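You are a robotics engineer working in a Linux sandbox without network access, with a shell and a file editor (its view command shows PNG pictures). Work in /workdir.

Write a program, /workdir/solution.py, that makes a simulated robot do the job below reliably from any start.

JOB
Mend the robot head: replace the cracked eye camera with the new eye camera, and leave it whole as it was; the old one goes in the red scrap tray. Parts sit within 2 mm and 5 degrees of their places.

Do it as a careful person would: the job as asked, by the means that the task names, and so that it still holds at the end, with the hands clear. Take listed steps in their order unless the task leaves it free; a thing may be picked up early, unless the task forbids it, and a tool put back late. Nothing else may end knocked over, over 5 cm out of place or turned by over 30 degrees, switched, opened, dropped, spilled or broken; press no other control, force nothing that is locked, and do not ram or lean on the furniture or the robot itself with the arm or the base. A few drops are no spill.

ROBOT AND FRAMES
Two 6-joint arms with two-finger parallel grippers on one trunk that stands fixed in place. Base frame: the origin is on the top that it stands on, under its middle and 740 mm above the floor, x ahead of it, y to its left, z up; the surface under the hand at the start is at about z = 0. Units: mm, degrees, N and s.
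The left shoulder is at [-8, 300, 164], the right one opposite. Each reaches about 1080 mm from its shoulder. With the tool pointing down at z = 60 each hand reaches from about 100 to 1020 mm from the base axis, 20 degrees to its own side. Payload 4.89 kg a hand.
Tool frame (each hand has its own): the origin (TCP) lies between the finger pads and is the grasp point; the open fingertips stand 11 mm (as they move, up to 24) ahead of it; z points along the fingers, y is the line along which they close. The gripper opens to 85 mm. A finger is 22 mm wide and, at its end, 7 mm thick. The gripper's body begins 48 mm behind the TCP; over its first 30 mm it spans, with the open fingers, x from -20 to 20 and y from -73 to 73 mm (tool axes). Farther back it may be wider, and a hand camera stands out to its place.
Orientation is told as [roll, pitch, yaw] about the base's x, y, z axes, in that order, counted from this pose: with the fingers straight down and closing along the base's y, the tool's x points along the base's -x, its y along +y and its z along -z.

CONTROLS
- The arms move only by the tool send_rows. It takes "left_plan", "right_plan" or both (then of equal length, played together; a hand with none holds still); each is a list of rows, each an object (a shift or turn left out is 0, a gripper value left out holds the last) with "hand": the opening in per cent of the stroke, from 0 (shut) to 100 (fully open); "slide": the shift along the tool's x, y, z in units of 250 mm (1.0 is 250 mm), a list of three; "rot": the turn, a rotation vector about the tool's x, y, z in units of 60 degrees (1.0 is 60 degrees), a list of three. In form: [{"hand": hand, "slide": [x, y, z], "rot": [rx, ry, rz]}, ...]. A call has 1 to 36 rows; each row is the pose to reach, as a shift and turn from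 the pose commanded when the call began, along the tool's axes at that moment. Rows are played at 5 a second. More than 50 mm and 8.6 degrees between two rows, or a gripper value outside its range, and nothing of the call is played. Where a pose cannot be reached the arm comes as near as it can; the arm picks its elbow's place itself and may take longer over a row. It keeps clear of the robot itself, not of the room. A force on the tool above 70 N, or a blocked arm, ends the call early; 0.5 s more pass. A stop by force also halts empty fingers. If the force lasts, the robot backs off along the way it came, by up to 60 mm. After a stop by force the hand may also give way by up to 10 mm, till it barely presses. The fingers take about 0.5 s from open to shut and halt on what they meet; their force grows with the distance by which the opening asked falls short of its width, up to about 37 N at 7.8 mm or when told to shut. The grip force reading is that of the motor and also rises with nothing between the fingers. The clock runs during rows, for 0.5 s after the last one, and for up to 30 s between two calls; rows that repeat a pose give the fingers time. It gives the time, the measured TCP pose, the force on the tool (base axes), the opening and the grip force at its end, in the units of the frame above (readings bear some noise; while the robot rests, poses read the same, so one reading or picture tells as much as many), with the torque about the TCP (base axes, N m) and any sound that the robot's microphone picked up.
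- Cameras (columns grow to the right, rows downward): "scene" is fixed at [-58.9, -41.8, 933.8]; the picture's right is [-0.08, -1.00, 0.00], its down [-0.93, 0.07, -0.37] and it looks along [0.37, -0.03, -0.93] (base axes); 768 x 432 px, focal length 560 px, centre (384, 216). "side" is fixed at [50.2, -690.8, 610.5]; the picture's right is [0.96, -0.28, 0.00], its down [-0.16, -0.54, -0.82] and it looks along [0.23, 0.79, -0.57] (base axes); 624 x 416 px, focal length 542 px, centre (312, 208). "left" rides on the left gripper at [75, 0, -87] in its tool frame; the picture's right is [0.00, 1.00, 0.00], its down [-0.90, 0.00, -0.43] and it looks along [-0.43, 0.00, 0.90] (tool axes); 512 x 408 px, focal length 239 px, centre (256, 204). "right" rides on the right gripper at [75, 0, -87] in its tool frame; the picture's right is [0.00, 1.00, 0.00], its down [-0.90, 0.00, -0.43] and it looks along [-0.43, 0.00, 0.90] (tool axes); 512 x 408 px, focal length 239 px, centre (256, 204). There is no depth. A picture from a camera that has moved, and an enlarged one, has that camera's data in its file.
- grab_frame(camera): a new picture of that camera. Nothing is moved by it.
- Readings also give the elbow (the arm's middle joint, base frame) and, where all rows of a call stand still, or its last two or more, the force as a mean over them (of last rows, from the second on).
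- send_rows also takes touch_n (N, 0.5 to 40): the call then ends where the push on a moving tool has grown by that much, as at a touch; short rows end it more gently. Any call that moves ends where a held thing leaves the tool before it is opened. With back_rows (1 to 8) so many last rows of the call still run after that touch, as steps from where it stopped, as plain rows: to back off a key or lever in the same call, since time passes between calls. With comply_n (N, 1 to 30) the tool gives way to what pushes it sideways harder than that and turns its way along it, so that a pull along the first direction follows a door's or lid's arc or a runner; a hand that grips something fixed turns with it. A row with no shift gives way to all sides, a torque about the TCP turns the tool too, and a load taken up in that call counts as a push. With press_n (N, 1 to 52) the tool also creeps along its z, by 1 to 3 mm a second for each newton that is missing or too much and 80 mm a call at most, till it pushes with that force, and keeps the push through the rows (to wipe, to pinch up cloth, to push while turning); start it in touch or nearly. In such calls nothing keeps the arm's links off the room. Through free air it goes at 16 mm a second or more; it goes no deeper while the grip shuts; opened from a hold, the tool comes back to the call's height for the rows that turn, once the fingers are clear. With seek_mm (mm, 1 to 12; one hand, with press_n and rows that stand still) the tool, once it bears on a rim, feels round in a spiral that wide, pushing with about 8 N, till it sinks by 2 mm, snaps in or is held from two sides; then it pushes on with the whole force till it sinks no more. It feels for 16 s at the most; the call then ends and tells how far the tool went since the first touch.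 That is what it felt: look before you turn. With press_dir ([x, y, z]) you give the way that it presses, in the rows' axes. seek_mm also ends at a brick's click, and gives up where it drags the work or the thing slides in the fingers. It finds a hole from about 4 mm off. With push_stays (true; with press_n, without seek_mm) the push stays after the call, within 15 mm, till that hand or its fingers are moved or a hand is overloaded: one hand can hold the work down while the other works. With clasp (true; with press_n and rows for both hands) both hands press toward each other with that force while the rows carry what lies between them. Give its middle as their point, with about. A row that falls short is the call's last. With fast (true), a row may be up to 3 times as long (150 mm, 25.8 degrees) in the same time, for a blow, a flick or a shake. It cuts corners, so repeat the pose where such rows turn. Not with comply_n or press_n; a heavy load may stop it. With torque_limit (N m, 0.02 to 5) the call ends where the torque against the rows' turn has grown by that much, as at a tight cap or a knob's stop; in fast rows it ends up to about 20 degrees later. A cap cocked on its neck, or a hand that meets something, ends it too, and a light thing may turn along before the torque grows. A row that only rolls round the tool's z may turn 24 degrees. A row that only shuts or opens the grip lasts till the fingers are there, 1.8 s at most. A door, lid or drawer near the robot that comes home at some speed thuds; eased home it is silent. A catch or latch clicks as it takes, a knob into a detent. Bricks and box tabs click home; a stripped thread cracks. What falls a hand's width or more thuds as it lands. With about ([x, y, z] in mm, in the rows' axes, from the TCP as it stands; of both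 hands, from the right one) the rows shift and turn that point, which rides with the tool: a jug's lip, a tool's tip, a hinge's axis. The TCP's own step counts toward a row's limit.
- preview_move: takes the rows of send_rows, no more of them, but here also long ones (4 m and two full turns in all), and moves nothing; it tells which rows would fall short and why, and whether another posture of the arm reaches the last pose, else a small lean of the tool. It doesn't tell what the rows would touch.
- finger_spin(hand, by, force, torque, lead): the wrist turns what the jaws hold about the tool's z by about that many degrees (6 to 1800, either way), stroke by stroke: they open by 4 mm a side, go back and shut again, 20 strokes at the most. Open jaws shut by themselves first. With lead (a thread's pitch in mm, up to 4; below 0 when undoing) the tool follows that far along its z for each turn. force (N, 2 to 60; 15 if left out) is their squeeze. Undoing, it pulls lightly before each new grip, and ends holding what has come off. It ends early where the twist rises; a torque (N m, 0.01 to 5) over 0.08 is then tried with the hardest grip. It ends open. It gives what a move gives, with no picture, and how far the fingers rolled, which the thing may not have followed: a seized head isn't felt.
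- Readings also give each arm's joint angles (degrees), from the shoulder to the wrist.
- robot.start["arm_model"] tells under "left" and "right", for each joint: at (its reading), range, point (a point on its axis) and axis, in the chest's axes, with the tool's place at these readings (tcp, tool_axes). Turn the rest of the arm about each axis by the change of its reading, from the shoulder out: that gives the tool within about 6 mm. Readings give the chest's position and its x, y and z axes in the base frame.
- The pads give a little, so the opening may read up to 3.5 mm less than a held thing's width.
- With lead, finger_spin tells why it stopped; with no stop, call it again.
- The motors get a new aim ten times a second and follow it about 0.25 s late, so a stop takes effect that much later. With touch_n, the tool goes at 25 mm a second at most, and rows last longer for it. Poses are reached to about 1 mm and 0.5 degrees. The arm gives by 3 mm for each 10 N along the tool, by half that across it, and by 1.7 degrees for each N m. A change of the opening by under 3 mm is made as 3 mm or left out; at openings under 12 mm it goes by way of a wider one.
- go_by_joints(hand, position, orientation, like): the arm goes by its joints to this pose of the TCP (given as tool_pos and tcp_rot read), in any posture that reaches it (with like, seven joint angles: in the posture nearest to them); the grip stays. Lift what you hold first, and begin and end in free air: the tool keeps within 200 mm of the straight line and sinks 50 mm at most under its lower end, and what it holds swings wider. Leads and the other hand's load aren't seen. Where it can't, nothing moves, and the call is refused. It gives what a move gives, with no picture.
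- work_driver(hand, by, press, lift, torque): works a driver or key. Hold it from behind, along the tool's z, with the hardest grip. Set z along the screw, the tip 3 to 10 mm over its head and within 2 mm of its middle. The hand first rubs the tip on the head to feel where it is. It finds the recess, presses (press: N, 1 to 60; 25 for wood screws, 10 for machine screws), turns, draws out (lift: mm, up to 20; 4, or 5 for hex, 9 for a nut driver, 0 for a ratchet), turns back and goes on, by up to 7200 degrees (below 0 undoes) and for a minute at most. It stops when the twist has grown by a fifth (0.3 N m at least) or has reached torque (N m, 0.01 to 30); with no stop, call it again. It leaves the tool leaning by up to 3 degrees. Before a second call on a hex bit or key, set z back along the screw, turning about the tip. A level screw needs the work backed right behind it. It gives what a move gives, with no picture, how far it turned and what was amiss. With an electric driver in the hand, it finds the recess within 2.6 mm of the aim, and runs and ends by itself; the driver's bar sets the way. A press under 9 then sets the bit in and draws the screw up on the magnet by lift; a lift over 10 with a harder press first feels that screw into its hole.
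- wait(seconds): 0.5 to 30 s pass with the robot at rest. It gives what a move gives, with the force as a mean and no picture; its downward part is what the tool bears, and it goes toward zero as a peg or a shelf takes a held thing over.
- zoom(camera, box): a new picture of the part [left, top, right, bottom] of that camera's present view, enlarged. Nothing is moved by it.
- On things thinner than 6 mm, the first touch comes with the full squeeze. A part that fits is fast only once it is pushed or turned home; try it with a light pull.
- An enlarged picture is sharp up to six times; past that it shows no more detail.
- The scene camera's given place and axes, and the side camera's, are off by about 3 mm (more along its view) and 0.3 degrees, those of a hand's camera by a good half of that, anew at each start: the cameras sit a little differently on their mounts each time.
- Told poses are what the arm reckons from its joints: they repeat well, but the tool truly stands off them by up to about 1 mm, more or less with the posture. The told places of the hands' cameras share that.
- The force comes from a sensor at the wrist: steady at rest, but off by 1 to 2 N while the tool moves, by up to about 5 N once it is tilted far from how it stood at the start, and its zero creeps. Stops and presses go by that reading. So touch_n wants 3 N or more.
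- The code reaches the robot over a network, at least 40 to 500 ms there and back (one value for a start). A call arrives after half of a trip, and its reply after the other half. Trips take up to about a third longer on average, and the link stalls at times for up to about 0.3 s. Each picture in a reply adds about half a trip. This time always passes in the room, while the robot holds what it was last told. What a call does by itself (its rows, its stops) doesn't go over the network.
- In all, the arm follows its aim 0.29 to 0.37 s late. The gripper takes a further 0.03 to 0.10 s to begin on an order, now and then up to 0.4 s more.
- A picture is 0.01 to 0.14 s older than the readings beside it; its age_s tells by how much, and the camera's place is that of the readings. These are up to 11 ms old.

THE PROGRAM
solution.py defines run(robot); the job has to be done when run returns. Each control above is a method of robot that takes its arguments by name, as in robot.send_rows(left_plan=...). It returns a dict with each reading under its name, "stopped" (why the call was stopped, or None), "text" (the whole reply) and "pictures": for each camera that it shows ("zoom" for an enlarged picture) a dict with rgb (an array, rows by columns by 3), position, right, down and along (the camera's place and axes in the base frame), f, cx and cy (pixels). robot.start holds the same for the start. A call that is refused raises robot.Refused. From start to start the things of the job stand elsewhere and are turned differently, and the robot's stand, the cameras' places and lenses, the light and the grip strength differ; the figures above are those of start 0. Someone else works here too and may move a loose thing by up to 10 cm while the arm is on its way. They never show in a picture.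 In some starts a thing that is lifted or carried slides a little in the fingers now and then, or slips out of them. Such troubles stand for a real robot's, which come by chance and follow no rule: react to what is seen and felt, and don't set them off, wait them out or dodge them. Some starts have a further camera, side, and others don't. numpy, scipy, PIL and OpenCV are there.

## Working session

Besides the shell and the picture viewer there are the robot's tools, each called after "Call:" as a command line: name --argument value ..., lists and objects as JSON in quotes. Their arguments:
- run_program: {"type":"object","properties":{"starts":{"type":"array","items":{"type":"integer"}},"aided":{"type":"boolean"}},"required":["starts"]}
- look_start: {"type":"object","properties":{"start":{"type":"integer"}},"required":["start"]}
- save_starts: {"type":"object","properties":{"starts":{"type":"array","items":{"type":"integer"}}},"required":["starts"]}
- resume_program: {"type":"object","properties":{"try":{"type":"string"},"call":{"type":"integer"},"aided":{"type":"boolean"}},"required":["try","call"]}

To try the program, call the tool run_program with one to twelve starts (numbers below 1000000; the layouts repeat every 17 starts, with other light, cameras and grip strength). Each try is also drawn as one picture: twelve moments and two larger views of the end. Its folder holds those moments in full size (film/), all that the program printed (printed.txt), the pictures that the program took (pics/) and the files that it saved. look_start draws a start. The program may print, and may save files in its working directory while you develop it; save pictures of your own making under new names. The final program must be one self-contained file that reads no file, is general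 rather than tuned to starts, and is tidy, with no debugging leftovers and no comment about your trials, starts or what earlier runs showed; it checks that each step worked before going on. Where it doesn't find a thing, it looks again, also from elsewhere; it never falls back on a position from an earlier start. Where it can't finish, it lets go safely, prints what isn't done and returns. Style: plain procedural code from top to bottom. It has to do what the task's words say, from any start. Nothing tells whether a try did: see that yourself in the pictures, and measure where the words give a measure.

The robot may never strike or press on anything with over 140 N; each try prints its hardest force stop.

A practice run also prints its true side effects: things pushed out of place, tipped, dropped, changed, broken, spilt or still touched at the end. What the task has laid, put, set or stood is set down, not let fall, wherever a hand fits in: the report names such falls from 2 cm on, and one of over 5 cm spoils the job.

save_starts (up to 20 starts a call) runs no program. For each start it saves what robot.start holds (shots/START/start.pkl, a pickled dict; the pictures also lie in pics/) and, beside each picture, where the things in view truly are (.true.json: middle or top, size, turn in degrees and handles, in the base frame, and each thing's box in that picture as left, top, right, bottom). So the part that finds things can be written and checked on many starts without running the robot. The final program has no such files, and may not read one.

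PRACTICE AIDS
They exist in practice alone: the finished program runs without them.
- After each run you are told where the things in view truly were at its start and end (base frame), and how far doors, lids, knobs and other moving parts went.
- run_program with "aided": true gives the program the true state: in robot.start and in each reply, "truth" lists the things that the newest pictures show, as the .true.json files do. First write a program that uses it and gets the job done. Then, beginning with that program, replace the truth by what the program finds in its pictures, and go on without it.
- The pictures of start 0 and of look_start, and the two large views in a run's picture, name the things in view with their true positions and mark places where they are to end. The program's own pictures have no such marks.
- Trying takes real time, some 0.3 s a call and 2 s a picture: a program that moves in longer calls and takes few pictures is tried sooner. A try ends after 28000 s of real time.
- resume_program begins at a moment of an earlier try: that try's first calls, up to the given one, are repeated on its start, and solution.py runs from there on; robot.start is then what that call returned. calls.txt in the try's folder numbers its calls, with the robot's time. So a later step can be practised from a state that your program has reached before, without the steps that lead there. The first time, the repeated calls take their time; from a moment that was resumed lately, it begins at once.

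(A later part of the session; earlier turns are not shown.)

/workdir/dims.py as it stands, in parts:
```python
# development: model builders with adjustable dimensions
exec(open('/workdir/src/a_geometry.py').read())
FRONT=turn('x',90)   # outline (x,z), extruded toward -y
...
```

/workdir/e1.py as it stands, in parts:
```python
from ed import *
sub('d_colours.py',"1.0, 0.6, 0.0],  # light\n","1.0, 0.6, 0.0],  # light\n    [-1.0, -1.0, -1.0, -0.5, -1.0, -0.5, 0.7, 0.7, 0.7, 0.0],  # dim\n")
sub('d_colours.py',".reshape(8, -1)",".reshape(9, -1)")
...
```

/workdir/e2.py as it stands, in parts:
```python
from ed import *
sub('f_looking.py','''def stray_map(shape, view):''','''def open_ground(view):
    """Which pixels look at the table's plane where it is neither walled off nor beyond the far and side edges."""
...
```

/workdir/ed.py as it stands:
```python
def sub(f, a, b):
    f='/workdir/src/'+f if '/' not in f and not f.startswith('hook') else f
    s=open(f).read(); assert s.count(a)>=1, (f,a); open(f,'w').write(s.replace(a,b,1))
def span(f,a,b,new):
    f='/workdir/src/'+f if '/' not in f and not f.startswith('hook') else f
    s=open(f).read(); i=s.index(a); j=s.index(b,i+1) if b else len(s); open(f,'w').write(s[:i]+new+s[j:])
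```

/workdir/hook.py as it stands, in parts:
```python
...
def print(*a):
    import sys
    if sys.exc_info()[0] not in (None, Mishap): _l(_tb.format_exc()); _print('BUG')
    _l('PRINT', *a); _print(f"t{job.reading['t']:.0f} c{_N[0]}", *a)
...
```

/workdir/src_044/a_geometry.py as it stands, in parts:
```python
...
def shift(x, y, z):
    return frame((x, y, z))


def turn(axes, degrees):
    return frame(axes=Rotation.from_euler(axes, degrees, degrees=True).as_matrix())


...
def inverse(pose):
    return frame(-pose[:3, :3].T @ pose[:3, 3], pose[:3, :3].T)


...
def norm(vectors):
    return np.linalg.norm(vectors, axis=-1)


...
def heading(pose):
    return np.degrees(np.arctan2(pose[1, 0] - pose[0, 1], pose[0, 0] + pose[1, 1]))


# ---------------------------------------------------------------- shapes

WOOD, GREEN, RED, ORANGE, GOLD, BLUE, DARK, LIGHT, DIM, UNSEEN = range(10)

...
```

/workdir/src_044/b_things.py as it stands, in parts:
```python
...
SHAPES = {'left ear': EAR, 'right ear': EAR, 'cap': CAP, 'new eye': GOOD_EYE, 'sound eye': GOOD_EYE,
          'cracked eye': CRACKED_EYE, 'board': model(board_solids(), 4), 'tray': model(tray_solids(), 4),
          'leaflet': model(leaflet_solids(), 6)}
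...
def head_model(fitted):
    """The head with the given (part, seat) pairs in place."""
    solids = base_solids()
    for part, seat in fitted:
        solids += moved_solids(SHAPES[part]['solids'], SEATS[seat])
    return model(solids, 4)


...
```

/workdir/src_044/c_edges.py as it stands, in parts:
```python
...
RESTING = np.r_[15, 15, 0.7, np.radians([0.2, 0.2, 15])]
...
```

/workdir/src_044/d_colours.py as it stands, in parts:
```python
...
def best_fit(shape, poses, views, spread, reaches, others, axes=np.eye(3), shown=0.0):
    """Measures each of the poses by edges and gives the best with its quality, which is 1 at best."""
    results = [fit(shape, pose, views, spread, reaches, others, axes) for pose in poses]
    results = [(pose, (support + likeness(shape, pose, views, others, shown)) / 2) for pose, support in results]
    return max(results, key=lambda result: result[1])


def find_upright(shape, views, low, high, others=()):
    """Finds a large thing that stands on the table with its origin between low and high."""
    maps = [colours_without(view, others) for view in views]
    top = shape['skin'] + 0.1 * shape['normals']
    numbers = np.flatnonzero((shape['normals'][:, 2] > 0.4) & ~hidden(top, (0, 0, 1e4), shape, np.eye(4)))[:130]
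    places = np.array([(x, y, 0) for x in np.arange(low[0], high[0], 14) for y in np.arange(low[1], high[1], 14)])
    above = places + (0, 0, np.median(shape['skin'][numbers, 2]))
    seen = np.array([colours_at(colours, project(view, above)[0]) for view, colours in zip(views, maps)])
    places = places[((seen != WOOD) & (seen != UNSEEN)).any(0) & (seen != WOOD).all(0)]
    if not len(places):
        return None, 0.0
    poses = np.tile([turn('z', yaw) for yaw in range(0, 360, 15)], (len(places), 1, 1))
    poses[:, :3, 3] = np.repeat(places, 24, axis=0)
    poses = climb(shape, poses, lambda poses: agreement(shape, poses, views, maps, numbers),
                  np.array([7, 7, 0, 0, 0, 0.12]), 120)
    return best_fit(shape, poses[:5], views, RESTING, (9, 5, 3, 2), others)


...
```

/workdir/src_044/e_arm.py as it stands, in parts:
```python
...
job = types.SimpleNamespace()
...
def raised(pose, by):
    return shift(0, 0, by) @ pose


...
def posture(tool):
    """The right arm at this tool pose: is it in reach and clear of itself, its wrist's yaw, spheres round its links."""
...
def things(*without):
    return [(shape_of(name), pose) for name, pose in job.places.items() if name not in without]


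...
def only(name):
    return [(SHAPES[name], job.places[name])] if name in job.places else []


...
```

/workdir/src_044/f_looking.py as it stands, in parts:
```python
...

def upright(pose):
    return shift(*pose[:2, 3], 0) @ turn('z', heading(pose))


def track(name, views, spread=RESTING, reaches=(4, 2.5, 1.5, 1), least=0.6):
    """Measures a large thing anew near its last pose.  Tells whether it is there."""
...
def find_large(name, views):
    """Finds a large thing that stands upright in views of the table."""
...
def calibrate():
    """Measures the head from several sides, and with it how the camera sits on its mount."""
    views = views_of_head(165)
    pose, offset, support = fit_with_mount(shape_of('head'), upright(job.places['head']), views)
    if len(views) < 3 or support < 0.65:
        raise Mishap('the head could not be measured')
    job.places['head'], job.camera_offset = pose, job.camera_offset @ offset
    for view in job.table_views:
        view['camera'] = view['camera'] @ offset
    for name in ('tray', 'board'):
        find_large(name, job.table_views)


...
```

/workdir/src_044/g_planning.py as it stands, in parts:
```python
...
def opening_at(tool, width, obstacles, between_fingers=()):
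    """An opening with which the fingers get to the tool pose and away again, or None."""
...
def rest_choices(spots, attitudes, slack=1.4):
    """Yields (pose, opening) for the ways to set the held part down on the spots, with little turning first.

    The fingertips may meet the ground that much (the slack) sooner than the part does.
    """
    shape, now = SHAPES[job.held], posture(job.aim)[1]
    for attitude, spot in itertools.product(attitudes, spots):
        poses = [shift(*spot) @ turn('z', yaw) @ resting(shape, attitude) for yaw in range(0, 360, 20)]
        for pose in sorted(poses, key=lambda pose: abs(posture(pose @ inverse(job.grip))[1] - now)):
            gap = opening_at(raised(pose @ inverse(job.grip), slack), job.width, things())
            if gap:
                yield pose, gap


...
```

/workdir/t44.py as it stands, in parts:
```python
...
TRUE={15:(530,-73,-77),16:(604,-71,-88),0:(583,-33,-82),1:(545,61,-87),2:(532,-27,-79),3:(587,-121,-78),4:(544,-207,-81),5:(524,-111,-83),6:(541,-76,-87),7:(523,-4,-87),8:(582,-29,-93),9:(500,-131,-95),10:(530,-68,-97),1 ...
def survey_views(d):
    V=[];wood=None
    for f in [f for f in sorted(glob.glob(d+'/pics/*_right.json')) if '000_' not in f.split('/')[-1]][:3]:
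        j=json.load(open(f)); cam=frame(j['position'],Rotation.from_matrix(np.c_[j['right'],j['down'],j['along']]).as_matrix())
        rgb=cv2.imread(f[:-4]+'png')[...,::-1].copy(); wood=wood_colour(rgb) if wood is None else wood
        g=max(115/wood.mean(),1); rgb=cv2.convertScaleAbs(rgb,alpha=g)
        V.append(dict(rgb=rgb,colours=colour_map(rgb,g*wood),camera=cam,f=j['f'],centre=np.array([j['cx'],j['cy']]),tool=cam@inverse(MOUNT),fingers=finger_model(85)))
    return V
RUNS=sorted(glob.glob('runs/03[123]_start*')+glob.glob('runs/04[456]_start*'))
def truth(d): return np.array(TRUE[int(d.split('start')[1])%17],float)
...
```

```bash
cd /workdir && cat > /tmp/e4.py <<'EOF'
from ed import *
sub('d_colours.py',"""    return best_fit(shape, poses[:5], views, RESTING, (9, 5, 3, 2), others)
""","""    best, poses = (None, -1.0), poses[:5]
    for _ in range(4):
        pose, quality = best_fit(shape, poses, views, RESTING, (9, 5, 3, 2), others)
        if quality < best[1] + 0.02:
            break
        best, steps = (pose, quality), itertools.product((-10, 0, 10), (-10, 0, 10), (-5, 0, 5))
        poses = [shift(x, y, 0) @ upright(pose) @ turn('z', yaw) for x, y, yaw in steps]
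    return best
""")
sub('f_looking.py',"""def upright(pose):
    return shift(*pose[:2, 3], 0) @ turn('z', heading(pose))


""","")
sub('a_geometry.py',"""    return np.degrees(np.arctan2(pose[1, 0] - pose[0, 1], pose[0, 0] + pose[1, 1]))
""","""    return np.degrees(np.arctan2(pose[1, 0] - pose[0, 1], pose[0, 0] + pose[1, 1]))


def upright(pose):
    return shift(*pose[:2, 3], 0) @ turn('z', heading(pose))
""")
sub('f_looking.py',"""    for name in ('tray', 'board'):
        find_large(name, job.table_views)""","""    for name in ('tray', 'board', 'leaflet'):
        find_large(name, job.table_views)""")
sub('g_planning.py',"""    shape, now = SHAPES[job.held], posture(job.aim)[1]
""","""    shape, now = SHAPES[job.held], posture(job.aim)[1]
    obstacles = things('leaflet') + [(leaflet, shift(-12, 0, 0) @ place) for leaflet, place in only('leaflet')]
""")
sub('g_planning.py',"""            gap = opening_at(raised(pose @ inverse(job.grip), slack), job.width, things())""","""            gap = opening_at(raised(pose @ inverse(job.grip), slack), job.width, obstacles)""")
sub('g_planning.py',"""    The fingertips may meet the ground that much (the slack) sooner than the part does.
""","""    The fingertips may meet the ground that much (the slack) sooner than the part does.  The leaflet, which is
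    measured only from afar, is given extra room.
""")
EOF
python3 /tmp/e4.py; awk 'length>120' src/*.py; cat > t46.py <<'EOF'
from t44 import *
HEAD={15:(205,-130,-127),16:(371,-124,-90),0:(248,-96,-137),1:(196,-9,-105),2:(286,-55,-116),3:(265,-51,-45),4:(233,-43,-61),5:(264,-129,-159),6:(223,-13,-151),7:(262,-4,-92),8:(258,-29,-82),9:(255,-50,-72),10:(302,-126,-142),11:(337,-87,-109),12:(225,-11,-159),13:(228,-88,-56),14:(311,-61,-70)}
TRAY={15:(194,163,-84),16:(248,169,-77),0:(284,137,-87),1:(246,233,-121),2:(220,160,-84),3:(244,135,-94),4:(203,149,-90),5:(205,128,-100),6:(222,225,-83),7:(153,168,-68),8:(295,139,-101),9:(160,203,-76),10:(181,149,-94),11:(266,153,-58),12:(176,208,-70),13:(251,186,-123),14:(196,125,-75)}
BOARD={15:(239,-336,-98),16:(291,-267,-94),0:(283,-278,-98),1:(227,-175,-118),2:(206,-352,-104),3:(283,-244,-89),4:(238,-290,-87),5:(230,-311,-79),6:(221,-250,-93),7:(199,-217,-83),8:(295,-276,-90),9:(199,-227,-83),10:(224,-322,-97),11:(299,-316,-89),12:(184,-213,-82),13:(207,-308,-73),14:(217,-330,-72)}
H=head_model(tuple(sorted({'left ear': 'left ear', 'right ear': 'right ear', 'cap': 'cap','cracked eye': 'left eye', 'sound eye': 'right eye'}.items())))
E={}
for d in RUNS:
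    V=survey_views(d); n=int(d.split('start')[1])
    for name,S,T in (('head',H,HEAD),('tray',SHAPES['tray'],TRAY),('board',SHAPES['board'],BOARD),('leaflet',SHAPES['leaflet'],TRUE)):
        t=time.time(); P,q=find_upright(S,V,(70,-540),(640,400)); e=np.r_[P[:2,3],heading(P)]-T[n%17]
        if name=='tray': e[2]=(e[2]+90)%180-90
        E.setdefault(name,[]).append((norm(e[:2]),abs(e[2]),q,time.time()-t,n))
for k,v in E.items():
    v=np.array(v); print(k,'median',np.median(v,0)[:4].round(2),'max',v.max(0)[:4].round(1),'min q',v[:,2].min().round(2),'worst',v[np.argsort(-v[:,0])[:3]][:,[4,0,1,2]].round(1).tolist())
EOF
python3 t46.py
```

```text
head median [1.92 0.13 0.82 6.87] max [4.  0.5 0.9 8.3] min q 0.74 worst [[111.0, 4.0, 0.1, 0.8], [104.0, 3.5, 0.3, 0.8], [7002.0, 3.2, 0.4, 0.9]]
tray median [2.03 0.43 0.76 1.28] max [4.5 1.6 0.8 2.4] min q 0.71 worst [[111.0, 4.5, 1.6, 0.8], [104.0, 4.1, 0.8, 0.7], [5052.0, 3.8, 0.5, 0.7]]
board median [1.86 0.33 0.8  1.23] max [4.4 0.6 0.9 1.5] min q 0.75 worst [[111.0, 4.4, 0.5, 0.8], [7002.0, 3.8, 0.3, 0.8], [5017.0, 3.2, 0.0, 0.8]]
leaflet median [2.67 0.32 0.91 1.13] max [35.8 11.3  0.9  2.6] min q 0.63 worst [[106.0, 35.8, 11.3, 0.6], [101.0, 14.5, 0.4, 0.9], [110.0, 8.9, 0.0, 0.9]]
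```

```bash
cd /workdir && cat > /tmp/e5.py <<'EOF'
from ed import *
span('d_colours.py',"    best, poses = (None, -1.0), poses[:5]","    return best\n","""    pose, quality = best_fit(shape, poses[:5], views, RESTING, (9, 5, 3, 2), others)
    for size in (20, 12, 10, 7):
        if quality < 0.7 + 0.2 * (shape is SHAPES['leaflet']):
            steps = size * np.array(list(itertools.product((-1, 0, 1), repeat=3)))
            poses = [shift(x, y, 0) @ upright(pose) @ turn('z', yaw / 2) for x, y, yaw in steps]
            pose, quality = best_fit(shape, poses, views, RESTING, (9, 5, 3, 2), others)
    return pose, quality
""")
EOF
python3 /tmp/e5.py; sed -n '/^def find_upright/,/^def stable/p' src/d_colours.py | tail -16; cat > t47.py <<'EOF'
from t44 import *
E=[]
for d in RUNS:
    V=survey_views(d); n=int(d.split('start')[1])
    for k in range(4):
        t=time.time(); P,q=find_upright(SHAPES['leaflet'],V,(70,-540),(640,400)); e=np.r_[P[:2,3],heading(P)]-truth(d)
        E.append((norm(e[:2]),abs(e[2]),q,time.time()-t,n))
v=np.array(E); print('median',np.median(v,0)[:4].round(2),'max',v.max(0)[:4].round(1),'min q',v[:,2].min().round(2),'worst',v[np.argsort(-v[:,0])[:9]][:,[4,0,1,2]].round(1).tolist())
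EOF
python3 t47.py
```

```text
        return None, 0.0
    poses = np.tile([turn('z', yaw) for yaw in range(0, 360, 15)], (len(places), 1, 1))
    poses[:, :3, 3] = np.repeat(places, 24, axis=0)
    poses = climb(shape, poses, lambda poses: agreement(shape, poses, views, maps, numbers),
                  np.array([7, 7, 0, 0, 0, 0.12]), 120)
    pose, quality = best_fit(shape, poses[:5], views, RESTING, (9, 5, 3, 2), others)
    for size in (20, 12, 10, 7):
        if quality < 0.7 + 0.2 * (shape is SHAPES['leaflet']):
            steps = size * np.array(list(itertools.product((-1, 0, 1), repeat=3)))
            poses = [shift(x, y, 0) @ upright(pose) @ turn('z', yaw / 2) for x, y, yaw in steps]
            pose, quality = best_fit(shape, poses, views, RESTING, (9, 5, 3, 2), others)
    return pose, quality
    return best


def stable_attitudes(shape):
median [2.68 0.31 0.91 1.16] max [71.2  0.9  0.9  4.1] min q 0.61 worst [[101.0, 71.2, 0.2, 0.6], [5043.0, 68.4, 0.1, 0.6], [5043.0, 68.3, 0.1, 0.6], [101.0, 52.8, 0.4, 0.6], [7008.0, 49.9, 0.8, 0.8], [7008.0, 49.8, 0.8, 0.8], [7001.0, 45.0, 0.1, 0.7], [101.0, 14.5, 0.4, 0.9], [101.0, 14.5, 0.4, 0.9]]
```

```bash
cd /workdir && cmp solution.py final_v2.py && echo same && diff -r src src_044; cat t47.py; cat t46.py
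```

```text
same
diff -r src/a_geometry.py src_044/a_geometry.py
74,77d73
< def upright(pose):
<     return shift(*pose[:2, 3], 0) @ turn('z', heading(pose))
< 
< 
diff -r src/d_colours.py src_044/d_colours.py
146,153c146
<     pose, quality = best_fit(shape, poses[:5], views, RESTING, (9, 5, 3, 2), others)
<     for size in (20, 12, 10, 7):
<         if quality < 0.7 + 0.2 * (shape is SHAPES['leaflet']):
<             steps = size * np.array(list(itertools.product((-1, 0, 1), repeat=3)))
<             poses = [shift(x, y, 0) @ upright(pose) @ turn('z', yaw / 2) for x, y, yaw in steps]
<             pose, quality = best_fit(shape, poses, views, RESTING, (9, 5, 3, 2), others)
<     return pose, quality
<     return best
---
>     return best_fit(shape, poses[:5], views, RESTING, (9, 5, 3, 2), others)
diff -r src/f_looking.py src_044/f_looking.py
107a108,111
> def upright(pose):
>     return shift(*pose[:2, 3], 0) @ turn('z', heading(pose))
> 
> 
171c175
<     for name in ('tray', 'board', 'leaflet'):
---
>     for name in ('tray', 'board'):
diff -r src/g_planning.py src_044/g_planning.py
182,183c182
<     The fingertips may meet the ground that much (the slack) sooner than the part does.  The leaflet, which is
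<     measured only from afar, is given extra room.
---
>     The fingertips may meet the ground that much (the slack) sooner than the part does.
186d184
<     obstacles = things('leaflet') + [(leaflet, shift(-12, 0, 0) @ place) for leaflet, place in only('leaflet')]
190c188
<             gap = opening_at(raised(pose @ inverse(job.grip), slack), job.width, obstacles)
---
>             gap = opening_at(raised(pose @ inverse(job.grip), slack), job.width, things())
from t44 import *
E=[]
for d in RUNS:
    V=survey_views(d); n=int(d.split('start')[1])
    for k in range(4):
        t=time.time(); P,q=find_upright(SHAPES['leaflet'],V,(70,-540),(640,400)); e=np.r_[P[:2,3],heading(P)]-truth(d)
        E.append((norm(e[:2]),abs(e[2]),q,time.time()-t,n))
v=np.array(E); print('median',np.median(v,0)[:4].round(2),'max',v.max(0)[:4].round(1),'min q',v[:,2].min().round(2),'worst',v[np.argsort(-v[:,0])[:9]][:,[4,0,1,2]].round(1).tolist())
from t44 import *
HEAD={15:(205,-130,-127),16:(371,-124,-90),0:(248,-96,-137),1:(196,-9,-105),2:(286,-55,-116),3:(265,-51,-45),4:(233,-43,-61),5:(264,-129,-159),6:(223,-13,-151),7:(262,-4,-92),8:(258,-29,-82),9:(255,-50,-72),10:(302,-126,-142),11:(337,-87,-109),12:(225,-11,-159),13:(228,-88,-56),14:(311,-61,-70)}
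TRAY={15:(194,163,-84),16:(248,169,-77),0:(284,137,-87),1:(246,233,-121),2:(220,160,-84),3:(244,135,-94),4:(203,149,-90),5:(205,128,-100),6:(222,225,-83),7:(153,168,-68),8:(295,139,-101),9:(160,203,-76),10:(181,149,-94),11:(266,153,-58),12:(176,208,-70),13:(251,186,-123),14:(196,125,-75)}
BOARD={15:(239,-336,-98),16:(291,-267,-94),0:(283,-278,-98),1:(227,-175,-118),2:(206,-352,-104),3:(283,-244,-89),4:(238,-290,-87),5:(230,-311,-79),6:(221,-250,-93),7:(199,-217,-83),8:(295,-276,-90),9:(199,-227,-83),10:(224,-322,-97),11:(299,-316,-89),12:(184,-213,-82),13:(207,-308,-73),14:(217,-330,-72)}
H=head_model(tuple(sorted({'left ear': 'left ear', 'right ear': 'right ear', 'cap': 'cap','cracked eye': 'left eye', 'sound eye': 'right eye'}.items())))
E={}
for d in RUNS:
    V=survey_views(d); n=int(d.split('start')[1])
    for name,S,T in (('head',H,HEAD),('tray',SHAPES['tray'],TRAY),('board',SHAPES['board'],BOARD),('leaflet',SHAPES['leaflet'],TRUE)):
        t=time.time(); P,q=find_upright(S,V,(70,-540),(640,400)); e=np.r_[P[:2,3],heading(P)]-T[n%17]
        if name=='tray': e[2]=(e[2]+90)%180-90
        E.setdefault(name,[]).append((norm(e[:2]),abs(e[2]),q,time.time()-t,n))
for k,v in E.items():
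    v=np.array(v); print(k,'median',np.median(v,0)[:4].round(2),'max',v.max(0)[:4].round(1),'min q',v[:,2].min().round(2),'worst',v[np.argsort(-v[:,0])[:3]][:,[4,0,1,2]].round(1).tolist())
```

```bash
cd /workdir && cat src/d_colours.py
```

```text
# ---------------------------------------------------------------- finding by colours

# How well a colour of the picture (columns) agrees with a colour of a shape (rows).
AGREEMENT = np.array([
    # wood green red orange gold blue dark light dim unseen
    [1.0, -1.0, -1.0, -1.0, -1.0, -1.0, -1.0, -1.0, -1.0, 0.0],  # wood
    [-1.0, 1.0, -1.0, -1.0, -1.0, 0.0, -0.3, -0.5, -0.3, 0.0],  # green
    [-1.0, -1.0, 1.0, 0.3, -1.0, -1.0, -0.7, -0.2, -0.4, 0.0],  # red
    [-1.0, -1.0, 0.5, 1.5, 0.5, -1.0, -0.7, -0.7, -0.7, 0.0],  # orange
    [-0.8, -1.0, -1.0, 0.5, 2.0, -1.0, 0.1, -0.5, -0.2, 0.0],  # gold
    [-0.7, -0.5, -1.0, -1.0, -1.0, 2.0, -0.3, 0.3, 0.0, 0.0],  # blue
    [-1.0, -1.0, -0.5, -0.5, -0.5, -0.2, 1.0, -0.5, 0.8, 0.0],  # dark
    [-1.0, -1.0, -1.0, -0.5, -1.0, -0.5, -0.7, 1.0, 0.6, 0.0],  # light
    [-1.0, -1.0, -1.0, -0.5, -1.0, -0.5, 0.7, 0.7, 0.7, 0.0],  # dim
], np.float32)
# The same where a known thing lies behind: the column is 10 times that thing's colour plus the picture's.
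# A colour that the known thing accounts for never speaks for the shape.
GAIN = np.where(AGREEMENT[None] > 0.5, -1.0 * (AGREEMENT[:, None] < 0), AGREEMENT[:, None]).reshape(9, -1)
DICE = np.random.default_rng(0)


def colour_map(rgb, wood):
    """Each pixel's colour, judged against the colour of the table."""
    tone = np.log((cv2.GaussianBlur(rgb.astype(np.float32), (0, 0), 0.9) + 8) / (wood + 8))
    red, blue, light = tone[..., 0] - tone[..., 1], tone[..., 2] - tone[..., 1], tone.mean(2)
    grey = (blue > 0.13) | (light < -0.95)
    rules = [(RED, (red > 0.45) & (blue > 0.03)), (ORANGE, (red > 0.28) & (blue < 0.2)),
             (GOLD, (blue < -0.19) & (red > -0.2) | (light > 0.33) & (red < -0.08) & ~grey),
             (BLUE, (red < -0.42) & (blue > 0.3)), (GREEN, red < -0.12 - 0.75 * blue.clip(0)),
             (DARK, grey & (light < -0.55)), (DIM, grey & (light < -0.25)), (LIGHT, grey)]
    return np.select([rule for _, rule in rules], [colour for colour, _ in rules], WOOD).astype(np.uint8)


def painted(view, shown, last=None):
    """The colour map that the things shown alone would give; solids of the colour last are not covered by others."""
    colours = np.full(view['colours'].shape, WOOD, np.uint8)
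    bodies = [(apply(pose, body['corners']), body['colour']) for shape, pose in shown for body in shape['solids']]
    for corners, colour in sorted(bodies, key=lambda body: (body[1] == last, body[0][:, 2].max())):
        depth = apply(inverse(view['camera']), corners)[:, 2] - 10
        ahead, behind = corners[depth > 0], corners[depth <= 0]
        share = depth[depth > 0, None] / (depth[depth > 0, None] - depth[depth <= 0])
        cuts = (ahead[:, None] + share[..., None] * (behind - ahead[:, None])).reshape(-1, 3)
        if len(ahead):
            pixels = project(view, np.vstack([ahead, cuts]))[0].clip(-30000, 30000)
            cv2.fillConvexPoly(colours, cv2.convexHull(pixels.astype(np.int32)), colour)
    return colours


def grown(mask, margin):
    return cv2.dilate(mask.astype(np.uint8), np.ones((2 * margin + 1,) * 2, np.uint8)) > 0


def colours_without(view, others, margin=2):
    """The view's colour map with the fingers and the other things left out, and a border round it."""
    cover = grown(painted(view, [(view['fingers'], view['tool']), *others]) != WOOD, margin)
    return np.pad(np.where(cover, UNSEEN, view['colours']), 1, constant_values=UNSEEN)


def colours_at(colours, pixels):
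    """Reads a colour map that has a border."""
    columns, rows = np.moveaxis((pixels + 1).clip(0, np.array(colours.shape[::-1]) - 1).astype(int), -1, 0)
    return colours[rows, columns]


def agreement(shape, poses, views, maps, numbers, table=AGREEMENT):
    """For many poses at once, how well the given skin points agree with the colour maps."""
    skin, normals = shape['skin'][numbers].astype(np.float32), shape['normals'][numbers].astype(np.float32)
    score = 0
    for view, colours in zip(views, maps):
        local = (inverse(view['camera']) @ poses).astype(np.float32)
        points = skin @ local[:, :3, :3].transpose(0, 2, 1) + local[:, None, :3, 3]
        toward = -np.einsum('mji,mj->mi', local[:, :3, :3], unit(local[:, :3, 3]))
        pixels = points[..., :2] * (view['f'] / points[..., 2:].clip(1)) + view['centre'].astype(np.float32)
        match = table[shape['colours'][numbers], colours_at(colours, pixels)]
        score += ((toward @ normals.T).clip(0) * match).mean(1)
    return score


def likeness(shape, pose, views, others=(), shown=0.0):
    """How well the shape's visible skin agrees with the views, colour by colour: 1 at best, -1 at worst.

    It counts for less where not even the share shown of the shape is in sight.
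    """
    points, normals = apply(pose, shape['skin'] + 0.1 * shape['normals']), shape['normals'] @ pose[:3, :3].T
    total, weight = 0.0, 3.0
    for view in views:
        eye = view['camera'][:3, 3]
        seen = colours_at(colours_without(view, ()), project(view, points)[0])
        facing = (unit(eye - points) * normals).sum(1).clip(0) * (seen != UNSEEN)
        for cover, place in [(shape, pose), *others]:
            facing[facing > 0] *= ~hidden(points[facing > 0], eye, cover, place)
        shaded = (shape['colours'] == LIGHT) & (normals[:, 2] < 0.5) & (seen == DARK)
        total += facing @ np.where(shaded, 0.3, AGREEMENT[shape['colours'], seen].clip(-1, 1))
        weight += facing.sum()
    return total / max(weight, shown * len(views) * len(points) / 4)


def scattered(poses, centre, spread):
    """The poses, each shifted and turned about its point centre by a random step of that spread."""
    steps = DICE.normal(size=(len(poses), 6)) * spread
    moved = poses.copy()
    moved[:, :3, :3] = Rotation.from_rotvec(steps[:, 3:]).as_matrix() @ poses[:, :3, :3]
    moved[:, :3, 3] += steps[:, :3] + (poses[:, :3, :3] - moved[:, :3, :3]) @ centre
    return moved


def climb(shape, poses, score, spread, climbers):
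    """Improves the best of the poses, each on its own, and gives the clearly different ones, best first."""
    scores = np.concatenate([score(part) for part in np.array_split(poses, len(poses) // 3000 + 1)])
    for size in np.geomspace(1, 0.15, 12):
        best = np.argsort(-scores)[:climbers]
        tries = scattered(np.repeat(poses[best], 14, axis=0), shape['middle'], size * spread)
        tries[::14] = poses[best]
        scores = score(tries).reshape(-1, 14)
        poses, scores = tries[14 * np.arange(len(best)) + scores.argmax(1)], scores.max(1)
        climbers = max(int(climbers * 0.88), 12)
    different = []
    for pose in poses[np.argsort(-scores)]:
        if all(np.any(np.array(apart(pose, other)) > (shape['radius'] / 4, 20)) for other in different):
            different.append(pose)
    return different


def best_fit(shape, poses, views, spread, reaches, others, axes=np.eye(3), shown=0.0):
    """Measures each of the poses by edges and gives the best with its quality, which is 1 at best."""
    results = [fit(shape, pose, views, spread, reaches, others, axes) for pose in poses]
    results = [(pose, (support + likeness(shape, pose, views, others, shown)) / 2) for pose, support in results]
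    return max(results, key=lambda result: result[1])


def find_upright(shape, views, low, high, others=()):
    """Finds a large thing that stands on the table with its origin between low and high."""
    maps = [colours_without(view, others) for view in views]
    top = shape['skin'] + 0.1 * shape['normals']
    numbers = np.flatnonzero((shape['normals'][:, 2] > 0.4) & ~hidden(top, (0, 0, 1e4), shape, np.eye(4)))[:130]
    places = np.array([(x, y, 0) for x in np.arange(low[0], high[0], 14) for y in np.arange(low[1], high[1], 14)])
    above = places + (0, 0, np.median(shape['skin'][numbers, 2]))
    seen = np.array([colours_at(colours, project(view, above)[0]) for view, colours in zip(views, maps)])
    places = places[((seen != WOOD) & (seen != UNSEEN)).any(0) & (seen != WOOD).all(0)]
    if not len(places):
        return None, 0.0
    poses = np.tile([turn('z', yaw) for yaw in range(0, 360, 15)], (len(places), 1, 1))
    poses[:, :3, 3] = np.repeat(places, 24, axis=0)
    poses = climb(shape, poses, lambda poses: agreement(shape, poses, views, maps, numbers),
                  np.array([7, 7, 0, 0, 0, 0.12]), 120)
    pose, quality = best_fit(shape, poses[:5], views, RESTING, (9, 5, 3, 2), others)
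    for size in (20, 12, 10, 7):
        if quality < 0.7 + 0.2 * (shape is SHAPES['leaflet']):
            steps = size * np.array(list(itertools.product((-1, 0, 1), repeat=3)))
            poses = [shift(x, y, 0) @ upright(pose) @ turn('z', yaw / 2) for x, y, yaw in steps]
            pose, quality = best_fit(shape, poses, views, RESTING, (9, 5, 3, 2), others)
    return pose, quality
    return best


def stable_attitudes(shape):
    """The clearly different ways in which the shape can lie on a level surface."""
    planes, centre = ConvexHull(shape['corners']).equations, shape['skin'].mean(0)
    feet = centre - (planes @ np.r_[centre, 1])[:, None] * planes[:, :3]
    overhang, normals = (feet @ planes[:, :3].T + planes[:, 3]).max(1), []
    for number in np.argsort(overhang):
        if overhang[number] < 0.3 and all(planes[number, :3] @ other < 0.93 for other in normals):
            normals.append(planes[number, :3])
    return [Rotation.align_vectors([-UP], [normal])[0] for normal in normals]


def find_loose(shape, views, point, others, seats):
    """Finds a part that lies or leans near the point in any way, or has fallen into one of the seats."""
    maps = [colours_without(view, ()) + 10 * np.pad(painted(view, others), 1) for view in views]
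    numbers, size = np.arange(200), shape['radius'] / 25
    spacing, hull = 2.5 * size, shape['corners'][ConvexHull(shape['corners']).vertices]
    grid = point + spacing * (np.indices((45, 45, 45)).reshape(3, -1).T - 22)
    room = np.min([grid[:, 2], *(distance_to(grid, *other) for other in others)], axis=0).reshape(45, 45, 45)
    feelers = np.vstack([hull[::len(hull) // 30 + 1], shape['skin'][:20]])

    def air(poses):
        """How far the part hovers over the table and the others in these poses; below zero it reaches into them."""
        cells = (poses[:, :3, :3] @ feelers.T + poses[:, :3, 3:] - point[:, None]) / spacing + 22
        return ndimage.map_coordinates(room, cells.swapaxes(0, 1), order=1, mode='nearest').min(1)

    def score(poses):
        height = air(poses)
        unrest = (-1 - height).clip(0) + (height - 2).clip(0, 4)
        return agreement(shape, poses, views, maps, numbers, GAIN) / len(views) - 0.01 * unrest

    def search(rotations, middle, spread, turning, climbers):
        poses = np.tile(np.eye(4), (len(rotations), 1, 1))
        poses[:, :3, :3] = rotations.as_matrix()
        poses[:, :3, 3] = middle + DICE.normal(size=(len(poses), 3)) * spread - poses[:, :3, :3] @ shape['middle']
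        return climb(shape, poses, score, np.r_[[3 * size] * 3, turning], climbers)

    def measured(poses, reaches):
        poses, quality = map(np.array, zip(*(best_fit(shape, [pose], views, LOOSE, reaches, others, shown=0.5)
                                             for pose in poses)))
        quality -= 0.04 * (np.abs(air(poses)) - 2 * size).clip(0, 10)
        best = np.argmax(quality + 1.5 * score(poses))
        return poses[best], quality[best]

    leaning = search(Rotation.random(9000, random_state=DICE), point, 5 * size, (0.2, 0.2, 0.2), 200)[:7]
    middle, yaws = apply(leaning[0], shape['middle']), Rotation.from_rotvec(np.outer(np.arange(400), UP))
    lying = np.array([pose for attitude in stable_attitudes(shape)
                      for pose in search(yaws * attitude, middle, 3 * size, (0, 0, 0.2), 24)[:2]])
    pose, _ = measured(leaning + list(lying[np.argsort(-score(lying))[:9]]), (4 * size, 3, 2, 1.3, 1))
    turns = [pose @ turn('z' if shape is CAP else 'y', angle) for angle in (0, 90, 180, 270)]
    results = [best_fit(shape, [seat], views, SEATED, (3, 2, 1.3, 1), others) for seat in seats]
    return max(results + [measured(turns, (2 * size, 1.3, 1, 1))], key=lambda result: result[1])
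```

```bash
cd /workdir && cat t44.py; grep -n "leaflet" -n src/*.py; sed -n 100,215p src/f_looking.py
```

```text
import sys,glob,json,cv2,time,numpy as np
for _f in sorted(glob.glob('/workdir/src/*.py')): exec(compile(open(_f).read(),_f,'exec'))
TRUE={15:(530,-73,-77),16:(604,-71,-88),0:(583,-33,-82),1:(545,61,-87),2:(532,-27,-79),3:(587,-121,-78),4:(544,-207,-81),5:(524,-111,-83),6:(541,-76,-87),7:(523,-4,-87),8:(582,-29,-93),9:(500,-131,-95),10:(530,-68,-97),11:(572,-47,-88),12:(481,108,-86),13:(538,-12,-82),14:(537,-74,-82)}
def survey_views(d):
    V=[];wood=None
    for f in [f for f in sorted(glob.glob(d+'/pics/*_right.json')) if '000_' not in f.split('/')[-1]][:3]:
        j=json.load(open(f)); cam=frame(j['position'],Rotation.from_matrix(np.c_[j['right'],j['down'],j['along']]).as_matrix())
        rgb=cv2.imread(f[:-4]+'png')[...,::-1].copy(); wood=wood_colour(rgb) if wood is None else wood
        g=max(115/wood.mean(),1); rgb=cv2.convertScaleAbs(rgb,alpha=g)
        V.append(dict(rgb=rgb,colours=colour_map(rgb,g*wood),camera=cam,f=j['f'],centre=np.array([j['cx'],j['cy']]),tool=cam@inverse(MOUNT),fingers=finger_model(85)))
    return V
RUNS=sorted(glob.glob('runs/03[123]_start*')+glob.glob('runs/04[456]_start*'))
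def truth(d): return np.array(TRUE[int(d.split('start')[1])%17],float)
if __name__=='__main__':
  for d in RUNS:
    V=survey_views(d); t=time.time(); P,q=find_upright(SHAPES['leaflet'],V,(70,-540),(640,400)); e=np.r_[P[:2,3],heading(P)]-truth(d)
    print(d[5:],e.round(),round(q,2),'<<<' if norm(e)>9 else '',end='; ')
src/b_things.py:75:def leaflet_solids():
src/b_things.py:88:          'leaflet': model(leaflet_solids(), 6)}
src/d_colours.py:148:        if quality < 0.7 + 0.2 * (shape is SHAPES['leaflet']):
src/e_arm.py:208:    tallest = max([apply(pose, shape['corners'])[:, 2].max() for shape, pose in things('leaflet')], default=CEILING)
src/e_arm.py:231:    Near the robot's own body or the leaflet the hand may have to go out to the middle of the table to turn.
src/e_arm.py:242:            if way_is_clear([first, *detour, last], only('leaflet'), 1):
src/e_arm.py:290:    From far out it comes leaning, so that its fingers pass over the leaflet while its wrist stays under the shelf.
src/f_looking.py:151:        found = {name: find_large(name, views) for name in ('head', 'tray', 'board', 'leaflet')}
src/f_looking.py:171:    for name in ('tray', 'board', 'leaflet'):
src/f_looking.py:187:    seen = colours_without(view, [(ROBOT, np.eye(4)), *carried(view['tool']), *only('leaflet')], 2)[1:-1, 1:-1]
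src/f_looking.py:202:    tops = [apply(pose, thing['skin'][thing['normals'][:, 2] > 0.7]) for thing, pose in things('leaflet')]
src/f_looking.py:232:    for name in ('head', 'board', 'tray', 'leaflet'):
src/g_planning.py:98:    return opening_at(tool, width, [(head_model(tuple(sorted(rest))), head), *only('leaflet')]) is not None
src/g_planning.py:182:    The fingertips may meet the ground that much (the slack) sooner than the part does.  The leaflet, which is
src/g_planning.py:186:    obstacles = things('leaflet') + [(leaflet, shift(-12, 0, 0) @ place) for leaflet, place in only('leaflet')]
    job.room = CELL * (ndimage.distance_transform_edt(~job.wall) - ndimage.distance_transform_edt(job.wall))


def wall_distance(points):
    cells = ((points[:, :2] - TABLE_LOW) // CELL).astype(int).clip(0, np.array(job.room.shape) - 1)
    return job.room[cells[:, 0], cells[:, 1]]


def track(name, views, spread=RESTING, reaches=(4, 2.5, 1.5, 1), least=0.6):
    """Measures a large thing anew near its last pose.  Tells whether it is there."""
    others = things(name) + carried(views[-1]['tool'])
    if name == 'head' and lost('cap'):
        others.append((CAP, job.places['head'] @ SEATS['cap']))  # It may have fallen back onto the head.
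    pose, quality = best_fit(shape_of(name), [upright(job.places[name])], views, spread, reaches, others)
    if quality >= least:
        job.places[name] = pose
    return quality >= least


def track_part(part, least):
    """Measures a loose part anew from where the hand is.  Tells whether it is there."""
    shape, pose = SHAPES[part], job.places[part]
    poses = [pose, pose @ NODDING] if kind_of(part) == 'eye' and tilt(pose) < 8 else [pose]
    view = look(np.mean([apply(pose, shape['middle']) for pose in poses], axis=0), 2.3 * shape['radius'] + 20)
    pose, quality = best_fit(shape, poses, [view], NEAR_VERTICAL, (4, 3, 2, 1.3, 1), things(part))
    if quality >= least:
        job.places[part] = pose
    return quality >= least


def find_large(name, views):
    """Finds a large thing that stands upright in views of the table."""
    if name in job.places and track(name, views, reaches=(6, 4, 2.5, 2)):
        return True
    pose, quality = find_upright(shape_of(name), views, (70, -540), (640, 400), carried(views[-1]['tool']))
    if quality > 0.55:
        job.places[name] = pose
    return quality > 0.55


def survey(thorough=False):
    """Looks over the table, from further places if need be, and finds the large things."""
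    job.table_views = views = []
    for places in SURVEYS:
        tools = [tool_at((x, y, CEILING), yaw) for x, y, yaw in places]
        for tool in tools[::-1] if job.aim[1, 3] > -70 else tools:
            if route(tool):
                travel(tool, None if job.held else 85)
                views.append(look())
        if not views:
            continue
        found = {name: find_large(name, views) for name in ('head', 'tray', 'board', 'leaflet')}
        if found['head'] and found['tray'] and not thorough:
            break
    if not views:
        raise Mishap('the arm cannot get to a view of the table')
    map_table(views)
    for name in ('head', 'tray'):
        if not found[name]:
            raise Mishap(f'the {name} is not to be seen')


def calibrate():
    """Measures the head from several sides, and with it how the camera sits on its mount."""
    views = views_of_head(165)
    pose, offset, support = fit_with_mount(shape_of('head'), upright(job.places['head']), views)
    if len(views) < 3 or support < 0.65:
        raise Mishap('the head could not be measured')
    job.places['head'], job.camera_offset = pose, job.camera_offset @ offset
    for view in job.table_views:
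        view['camera'] = view['camera'] @ offset
    for name in ('tray', 'board', 'leaflet'):
        find_large(name, job.table_views)


def open_ground(view):
    """Which pixels look at the table's plane where it is neither walled off nor beyond the far and side edges."""
    pixels = np.dstack(np.indices(view['rgb'].shape[:2])[::-1]).reshape(-1, 2)
    rays = np.c_[(pixels - view['centre']) / view['f'], np.ones(len(pixels))] @ view['camera'][:3, :3].T
    points = view['camera'][:3, 3] + rays * view['camera'][2, 3] / (-rays[:, 2:]).clip(0.01)
    within = (points[:, 1] > TABLE_LOW[1]) & (points[:, 1] < TABLE_HIGH[1])
    return (within & (wall_distance(points) > 0)).reshape(view['rgb'].shape[:2])


def stray_map(shape, view):
    """For each pixel, how much there is round it of the shape's colours that no known thing accounts for."""
    scale = view['f'] / (view['camera'][2, 3] - 30)
    seen = colours_without(view, [(ROBOT, np.eye(4)), *carried(view['tool']), *only('leaflet')], 2)[1:-1, 1:-1]
    stray = np.zeros(seen.shape, np.float32)
    telling = [colour for colour in np.unique(shape['colours']) if colour != LIGHT or shape is CAP]
    for colour in np.flatnonzero(AGREEMENT[telling].max(0) > 0.7):
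        grey = colour in (DARK, DIM, LIGHT)
        explained = AGREEMENT[painted(view, things(), None if grey else colour), colour] > (0.4 if grey else 0.2)
        stray[(seen == colour) & ~grown(explained, round(2.5 * scale))] = 1 if grey else 3
    patches, _ = ndimage.label(stray)
    stray[np.bincount(patches.ravel())[patches] > 5 * (shape['radius'] * scale) ** 2] = 0
    stray = cv2.blur(stray * open_ground(view), (round(shape['radius'] * scale),) * 2)
    return np.pad(np.where(seen == UNSEEN, np.nan, stray), 1, constant_values=np.nan)


def stray_points(shape, views):
    """Places on the table or on the known things where such a shape may lie, each with a score; the best first."""
    tops = [apply(pose, thing['skin'][thing['normals'][:, 2] > 0.7]) for thing, pose in things('leaflet')]
    points = np.vstack([CELLS[(job.room > 0) & (CELLS[..., 0] < BACK_WALL - 20)], *tops]) + 0.45 * shape['radius'] * UP
    points = points[np.min([distance_to(points, *thing) for thing in things()], axis=0) > 4]
    amounts = np.array([colours_at(stray_map(shape, view), project(view, points)[0]) for view in views])
    points, amounts = points[(amounts > 0.1).any(0)], amounts[:, (amounts > 0.1).any(0)]
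    for view, amount in zip(views, amounts):
        for thing in things():
            amount[hidden(points, view['camera'][:3, 3], *thing)] = np.nan
    scores = np.nansum(np.sqrt(amounts.clip(0, 1)) - 0.3, axis=0) / (np.isfinite(amounts).sum(0) + 0.5)
    best = []
    for number in np.argsort(-scores):
        if scores[number] > 0.08 and all(norm(points[number] - other) > 1.3 * shape['radius'] for other, _ in best):
            best.append((points[number], scores[number]))
    return best
```

```bash
cd /workdir && cat src/c_edges.py; cat ed.py; nproc
```

```text
# ---------------------------------------------------------------- measuring by edges

MOUNT = frame((75.1, 0, -87.5), Rotation.from_euler('xz', [-25.5, 90], degrees=True).as_matrix())
RESTING = np.r_[15, 15, 0.7, np.radians([0.2, 0.2, 15])]
LOOSE = np.r_[8, 8, 4, np.radians([8, 8, 15])]
SEATED = np.r_[0.5, 0.5, 2, np.radians([1, 1, 1])]
IN_HAND = np.r_[4, 0.6, 4, np.radians([0.7, 6, 0.7])]
MOUNT_SPREAD = np.r_[1.5, 1.5, 2, np.radians([0.2, 0.2, 0.2])]


def project(view, points):
    """Pixels and depths of points of the base frame."""
    local = apply(inverse(view['camera']), points)
    depth = np.maximum(local[..., 2], 1.0)
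    return view['centre'] + view['f'] * local[..., :2] / depth[..., None], depth


def in_picture(view, pixels, margin=0):
    size = np.array(view['rgb'].shape[1::-1])
    return np.all((pixels >= margin) & (pixels < size - 1 - margin), axis=-1)


def visible_edges(shape, pose, view, others):
    """Numbers of the edge points that show in the view as an outline or as a sharp crease."""
    eye, points = view['camera'][:3, 3], apply(pose, shape['points'])
    rays = unit(apply(inverse(pose), eye) - shape['points'])
    first, second = (rays * shape['first']).sum(1), (rays * shape['second']).sum(1)
    sharp = (shape['first'] * shape['second']).sum(1) < 0.8
    shown = ((first > 0) != (second > 0)) | (sharp & (first > 0))
    shown &= (np.abs((rays * shape['along']).sum(1)) < 0.95) & in_picture(view, project(view, points)[0], 3)
    numbers = np.flatnonzero(shown)
    for cover, place in [(shape, pose), (view['fingers'], view['tool']), *others]:
        numbers = numbers[~hidden(points[numbers], eye, cover, place)]
    return numbers


def edge_matches(shape, pose, view, others, reach):
    """For each visible edge point: the picture's edges within reach across it, and how a move shifts it."""
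    numbers = visible_edges(shape, pose, view, others)
    if not len(numbers):
        return None
    points = apply(pose, shape['points'][numbers])
    pixels, depth = project(view, points)
    along = unit(project(view, points + 0.1 * shape['along'][numbers] @ pose[:3, :3].T)[0] - pixels)
    across = along[:, ::-1] * [1, -1]
    scale = view['f'] / depth
    step = max(reach * np.median(scale) / 12, 0.5)
    image = cv2.GaussianBlur(view['rgb'].astype(np.float32), (0, 0), max(0.8 * step, 0.9))
    offsets = np.arange(-14, 15) * step
    profile = 0
    for side in (-2, 0, 2):
        grid = (pixels + side * step * along - 0.5)[:, None] + offsets[:, None] * across[:, None]
        profile += cv2.remap(image, grid.astype(np.float32), None, cv2.INTER_LINEAR,
                             borderMode=cv2.BORDER_REPLICATE) / 3
    slope = norm(profile[:, 2:] - profile[:, :-2]) * max(1 / step, 1)
    before, middle, after = slope[:, :-2], slope[:, 1:-1], slope[:, 2:]
    contrast = middle / (profile[:, 2:-2].mean(2) + 25)
    strength = ((middle > before) & (middle >= after)) * np.clip((contrast - 0.03) / 0.12, 0, 1)
    vertex = np.clip((after - before) / (2 * np.maximum(2 * middle - before - after, 1e-6)), -0.5, 0.5)
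    local = apply(inverse(view['camera']), points)
    push = np.c_[across, -(across * local[:, :2]).sum(1) / depth]
    in_base = push @ view['camera'][:3, :3].T
    return dict(numbers=numbers, found=(offsets[2:-2] + vertex * step) / scale[:, None], strength=strength,
                weight=shape['weight'][numbers], blur=0.6 / scale,
                by_pose=np.c_[in_base, np.cross(points - pose[:3, 3], in_base)],
                by_camera=-np.c_[push, np.cross(local, push)])


def settle(matches, moves, known, reach):
    """The step, in units of the prior's spread, that brings the edge points onto the picture's edges."""
    found, strength, weight, blur = (np.concatenate([m[key] for m in matches])
                                     for key in ('found', 'strength', 'weight', 'blur'))
    step = np.zeros(len(known))
    for width in reach * np.geomspace(0.5, 0.17, 10):
        miss = found - (moves @ step)[:, None]
        belief = strength * np.exp(-0.5 * (miss / np.hypot(width, blur)[:, None]) ** 2)
        trust = weight * belief.sum(1) / (belief.sum(1) + 0.15) / (0.3 + width ** 2)
        aim = (belief * found).sum(1) / (belief.sum(1) + 1e-9)
        step = np.linalg.solve(moves.T * trust @ moves + np.eye(len(known)), moves.T @ (trust * aim) - known)
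    near = np.abs(found - (moves @ step)[:, None]) < 0.45 + blur[:, None]
    return step, weight @ np.minimum(2 * (strength * near).max(1), 1) / (weight.sum() + 3)


def fit(shape, pose, views, spread, reaches, others=(), axes=np.eye(3)):
    """The pose near the given one that matches the views best, and the share of edges that it explains.

    spread tells how far it may shift along and turn about the given axes.
    """
    basis, moved, support = np.kron(np.eye(2), axes) * spread, np.zeros(6), 0.0
    for reach in reaches:
        matches = [m for m in (edge_matches(shape, pose, view, others, reach) for view in views) if m]
        if not matches:
            return pose, 0.0
        step, support = settle(matches, np.vstack([m['by_pose'] for m in matches]) @ basis, moved, reach)
        moved += step
        pose = displaced(pose, basis @ step)
    return pose, support


def displaced(pose, step):
    """The pose shifted along the base's axes and turned about its own origin."""
    return frame(pose[:3, 3] + step[:3], twist(step)[:3, :3] @ pose[:3, :3])


def fit_with_mount(shape, pose, views):
    """The pose of a resting thing together with the camera's offset from its told place."""
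    offset, moved = np.eye(4), np.zeros(12)
    spread = np.r_[RESTING * [1, 1, 0.4, 1, 1, 1], MOUNT_SPREAD]
    for reach in (5, 3, 2, 1.3, 1, 1):
        matches = [m for m in (edge_matches(shape, pose, dict(view, camera=view['camera'] @ offset), (), reach)
                               for view in views) if m]
        moves = np.vstack([np.c_[m['by_pose'], m['by_camera']] for m in matches]) * spread
        step, support = settle(matches, moves, moved, reach)
        moved += step
        pose, offset = displaced(pose, (step * spread)[:6]), offset @ twist((step * spread)[6:])
    return pose, offset, support


def sub(f, a, b):
    f='/workdir/src/'+f if '/' not in f and not f.startswith('hook') else f
    s=open(f).read(); assert s.count(a)>=1, (f,a); open(f,'w').write(s.replace(a,b,1))
def span(f,a,b,new):
    f='/workdir/src/'+f if '/' not in f and not f.startswith('hook') else f
    s=open(f).read(); i=s.index(a); j=s.index(b,i+1) if b else len(s); open(f,'w').write(s[:i]+new+s[j:])
2
```

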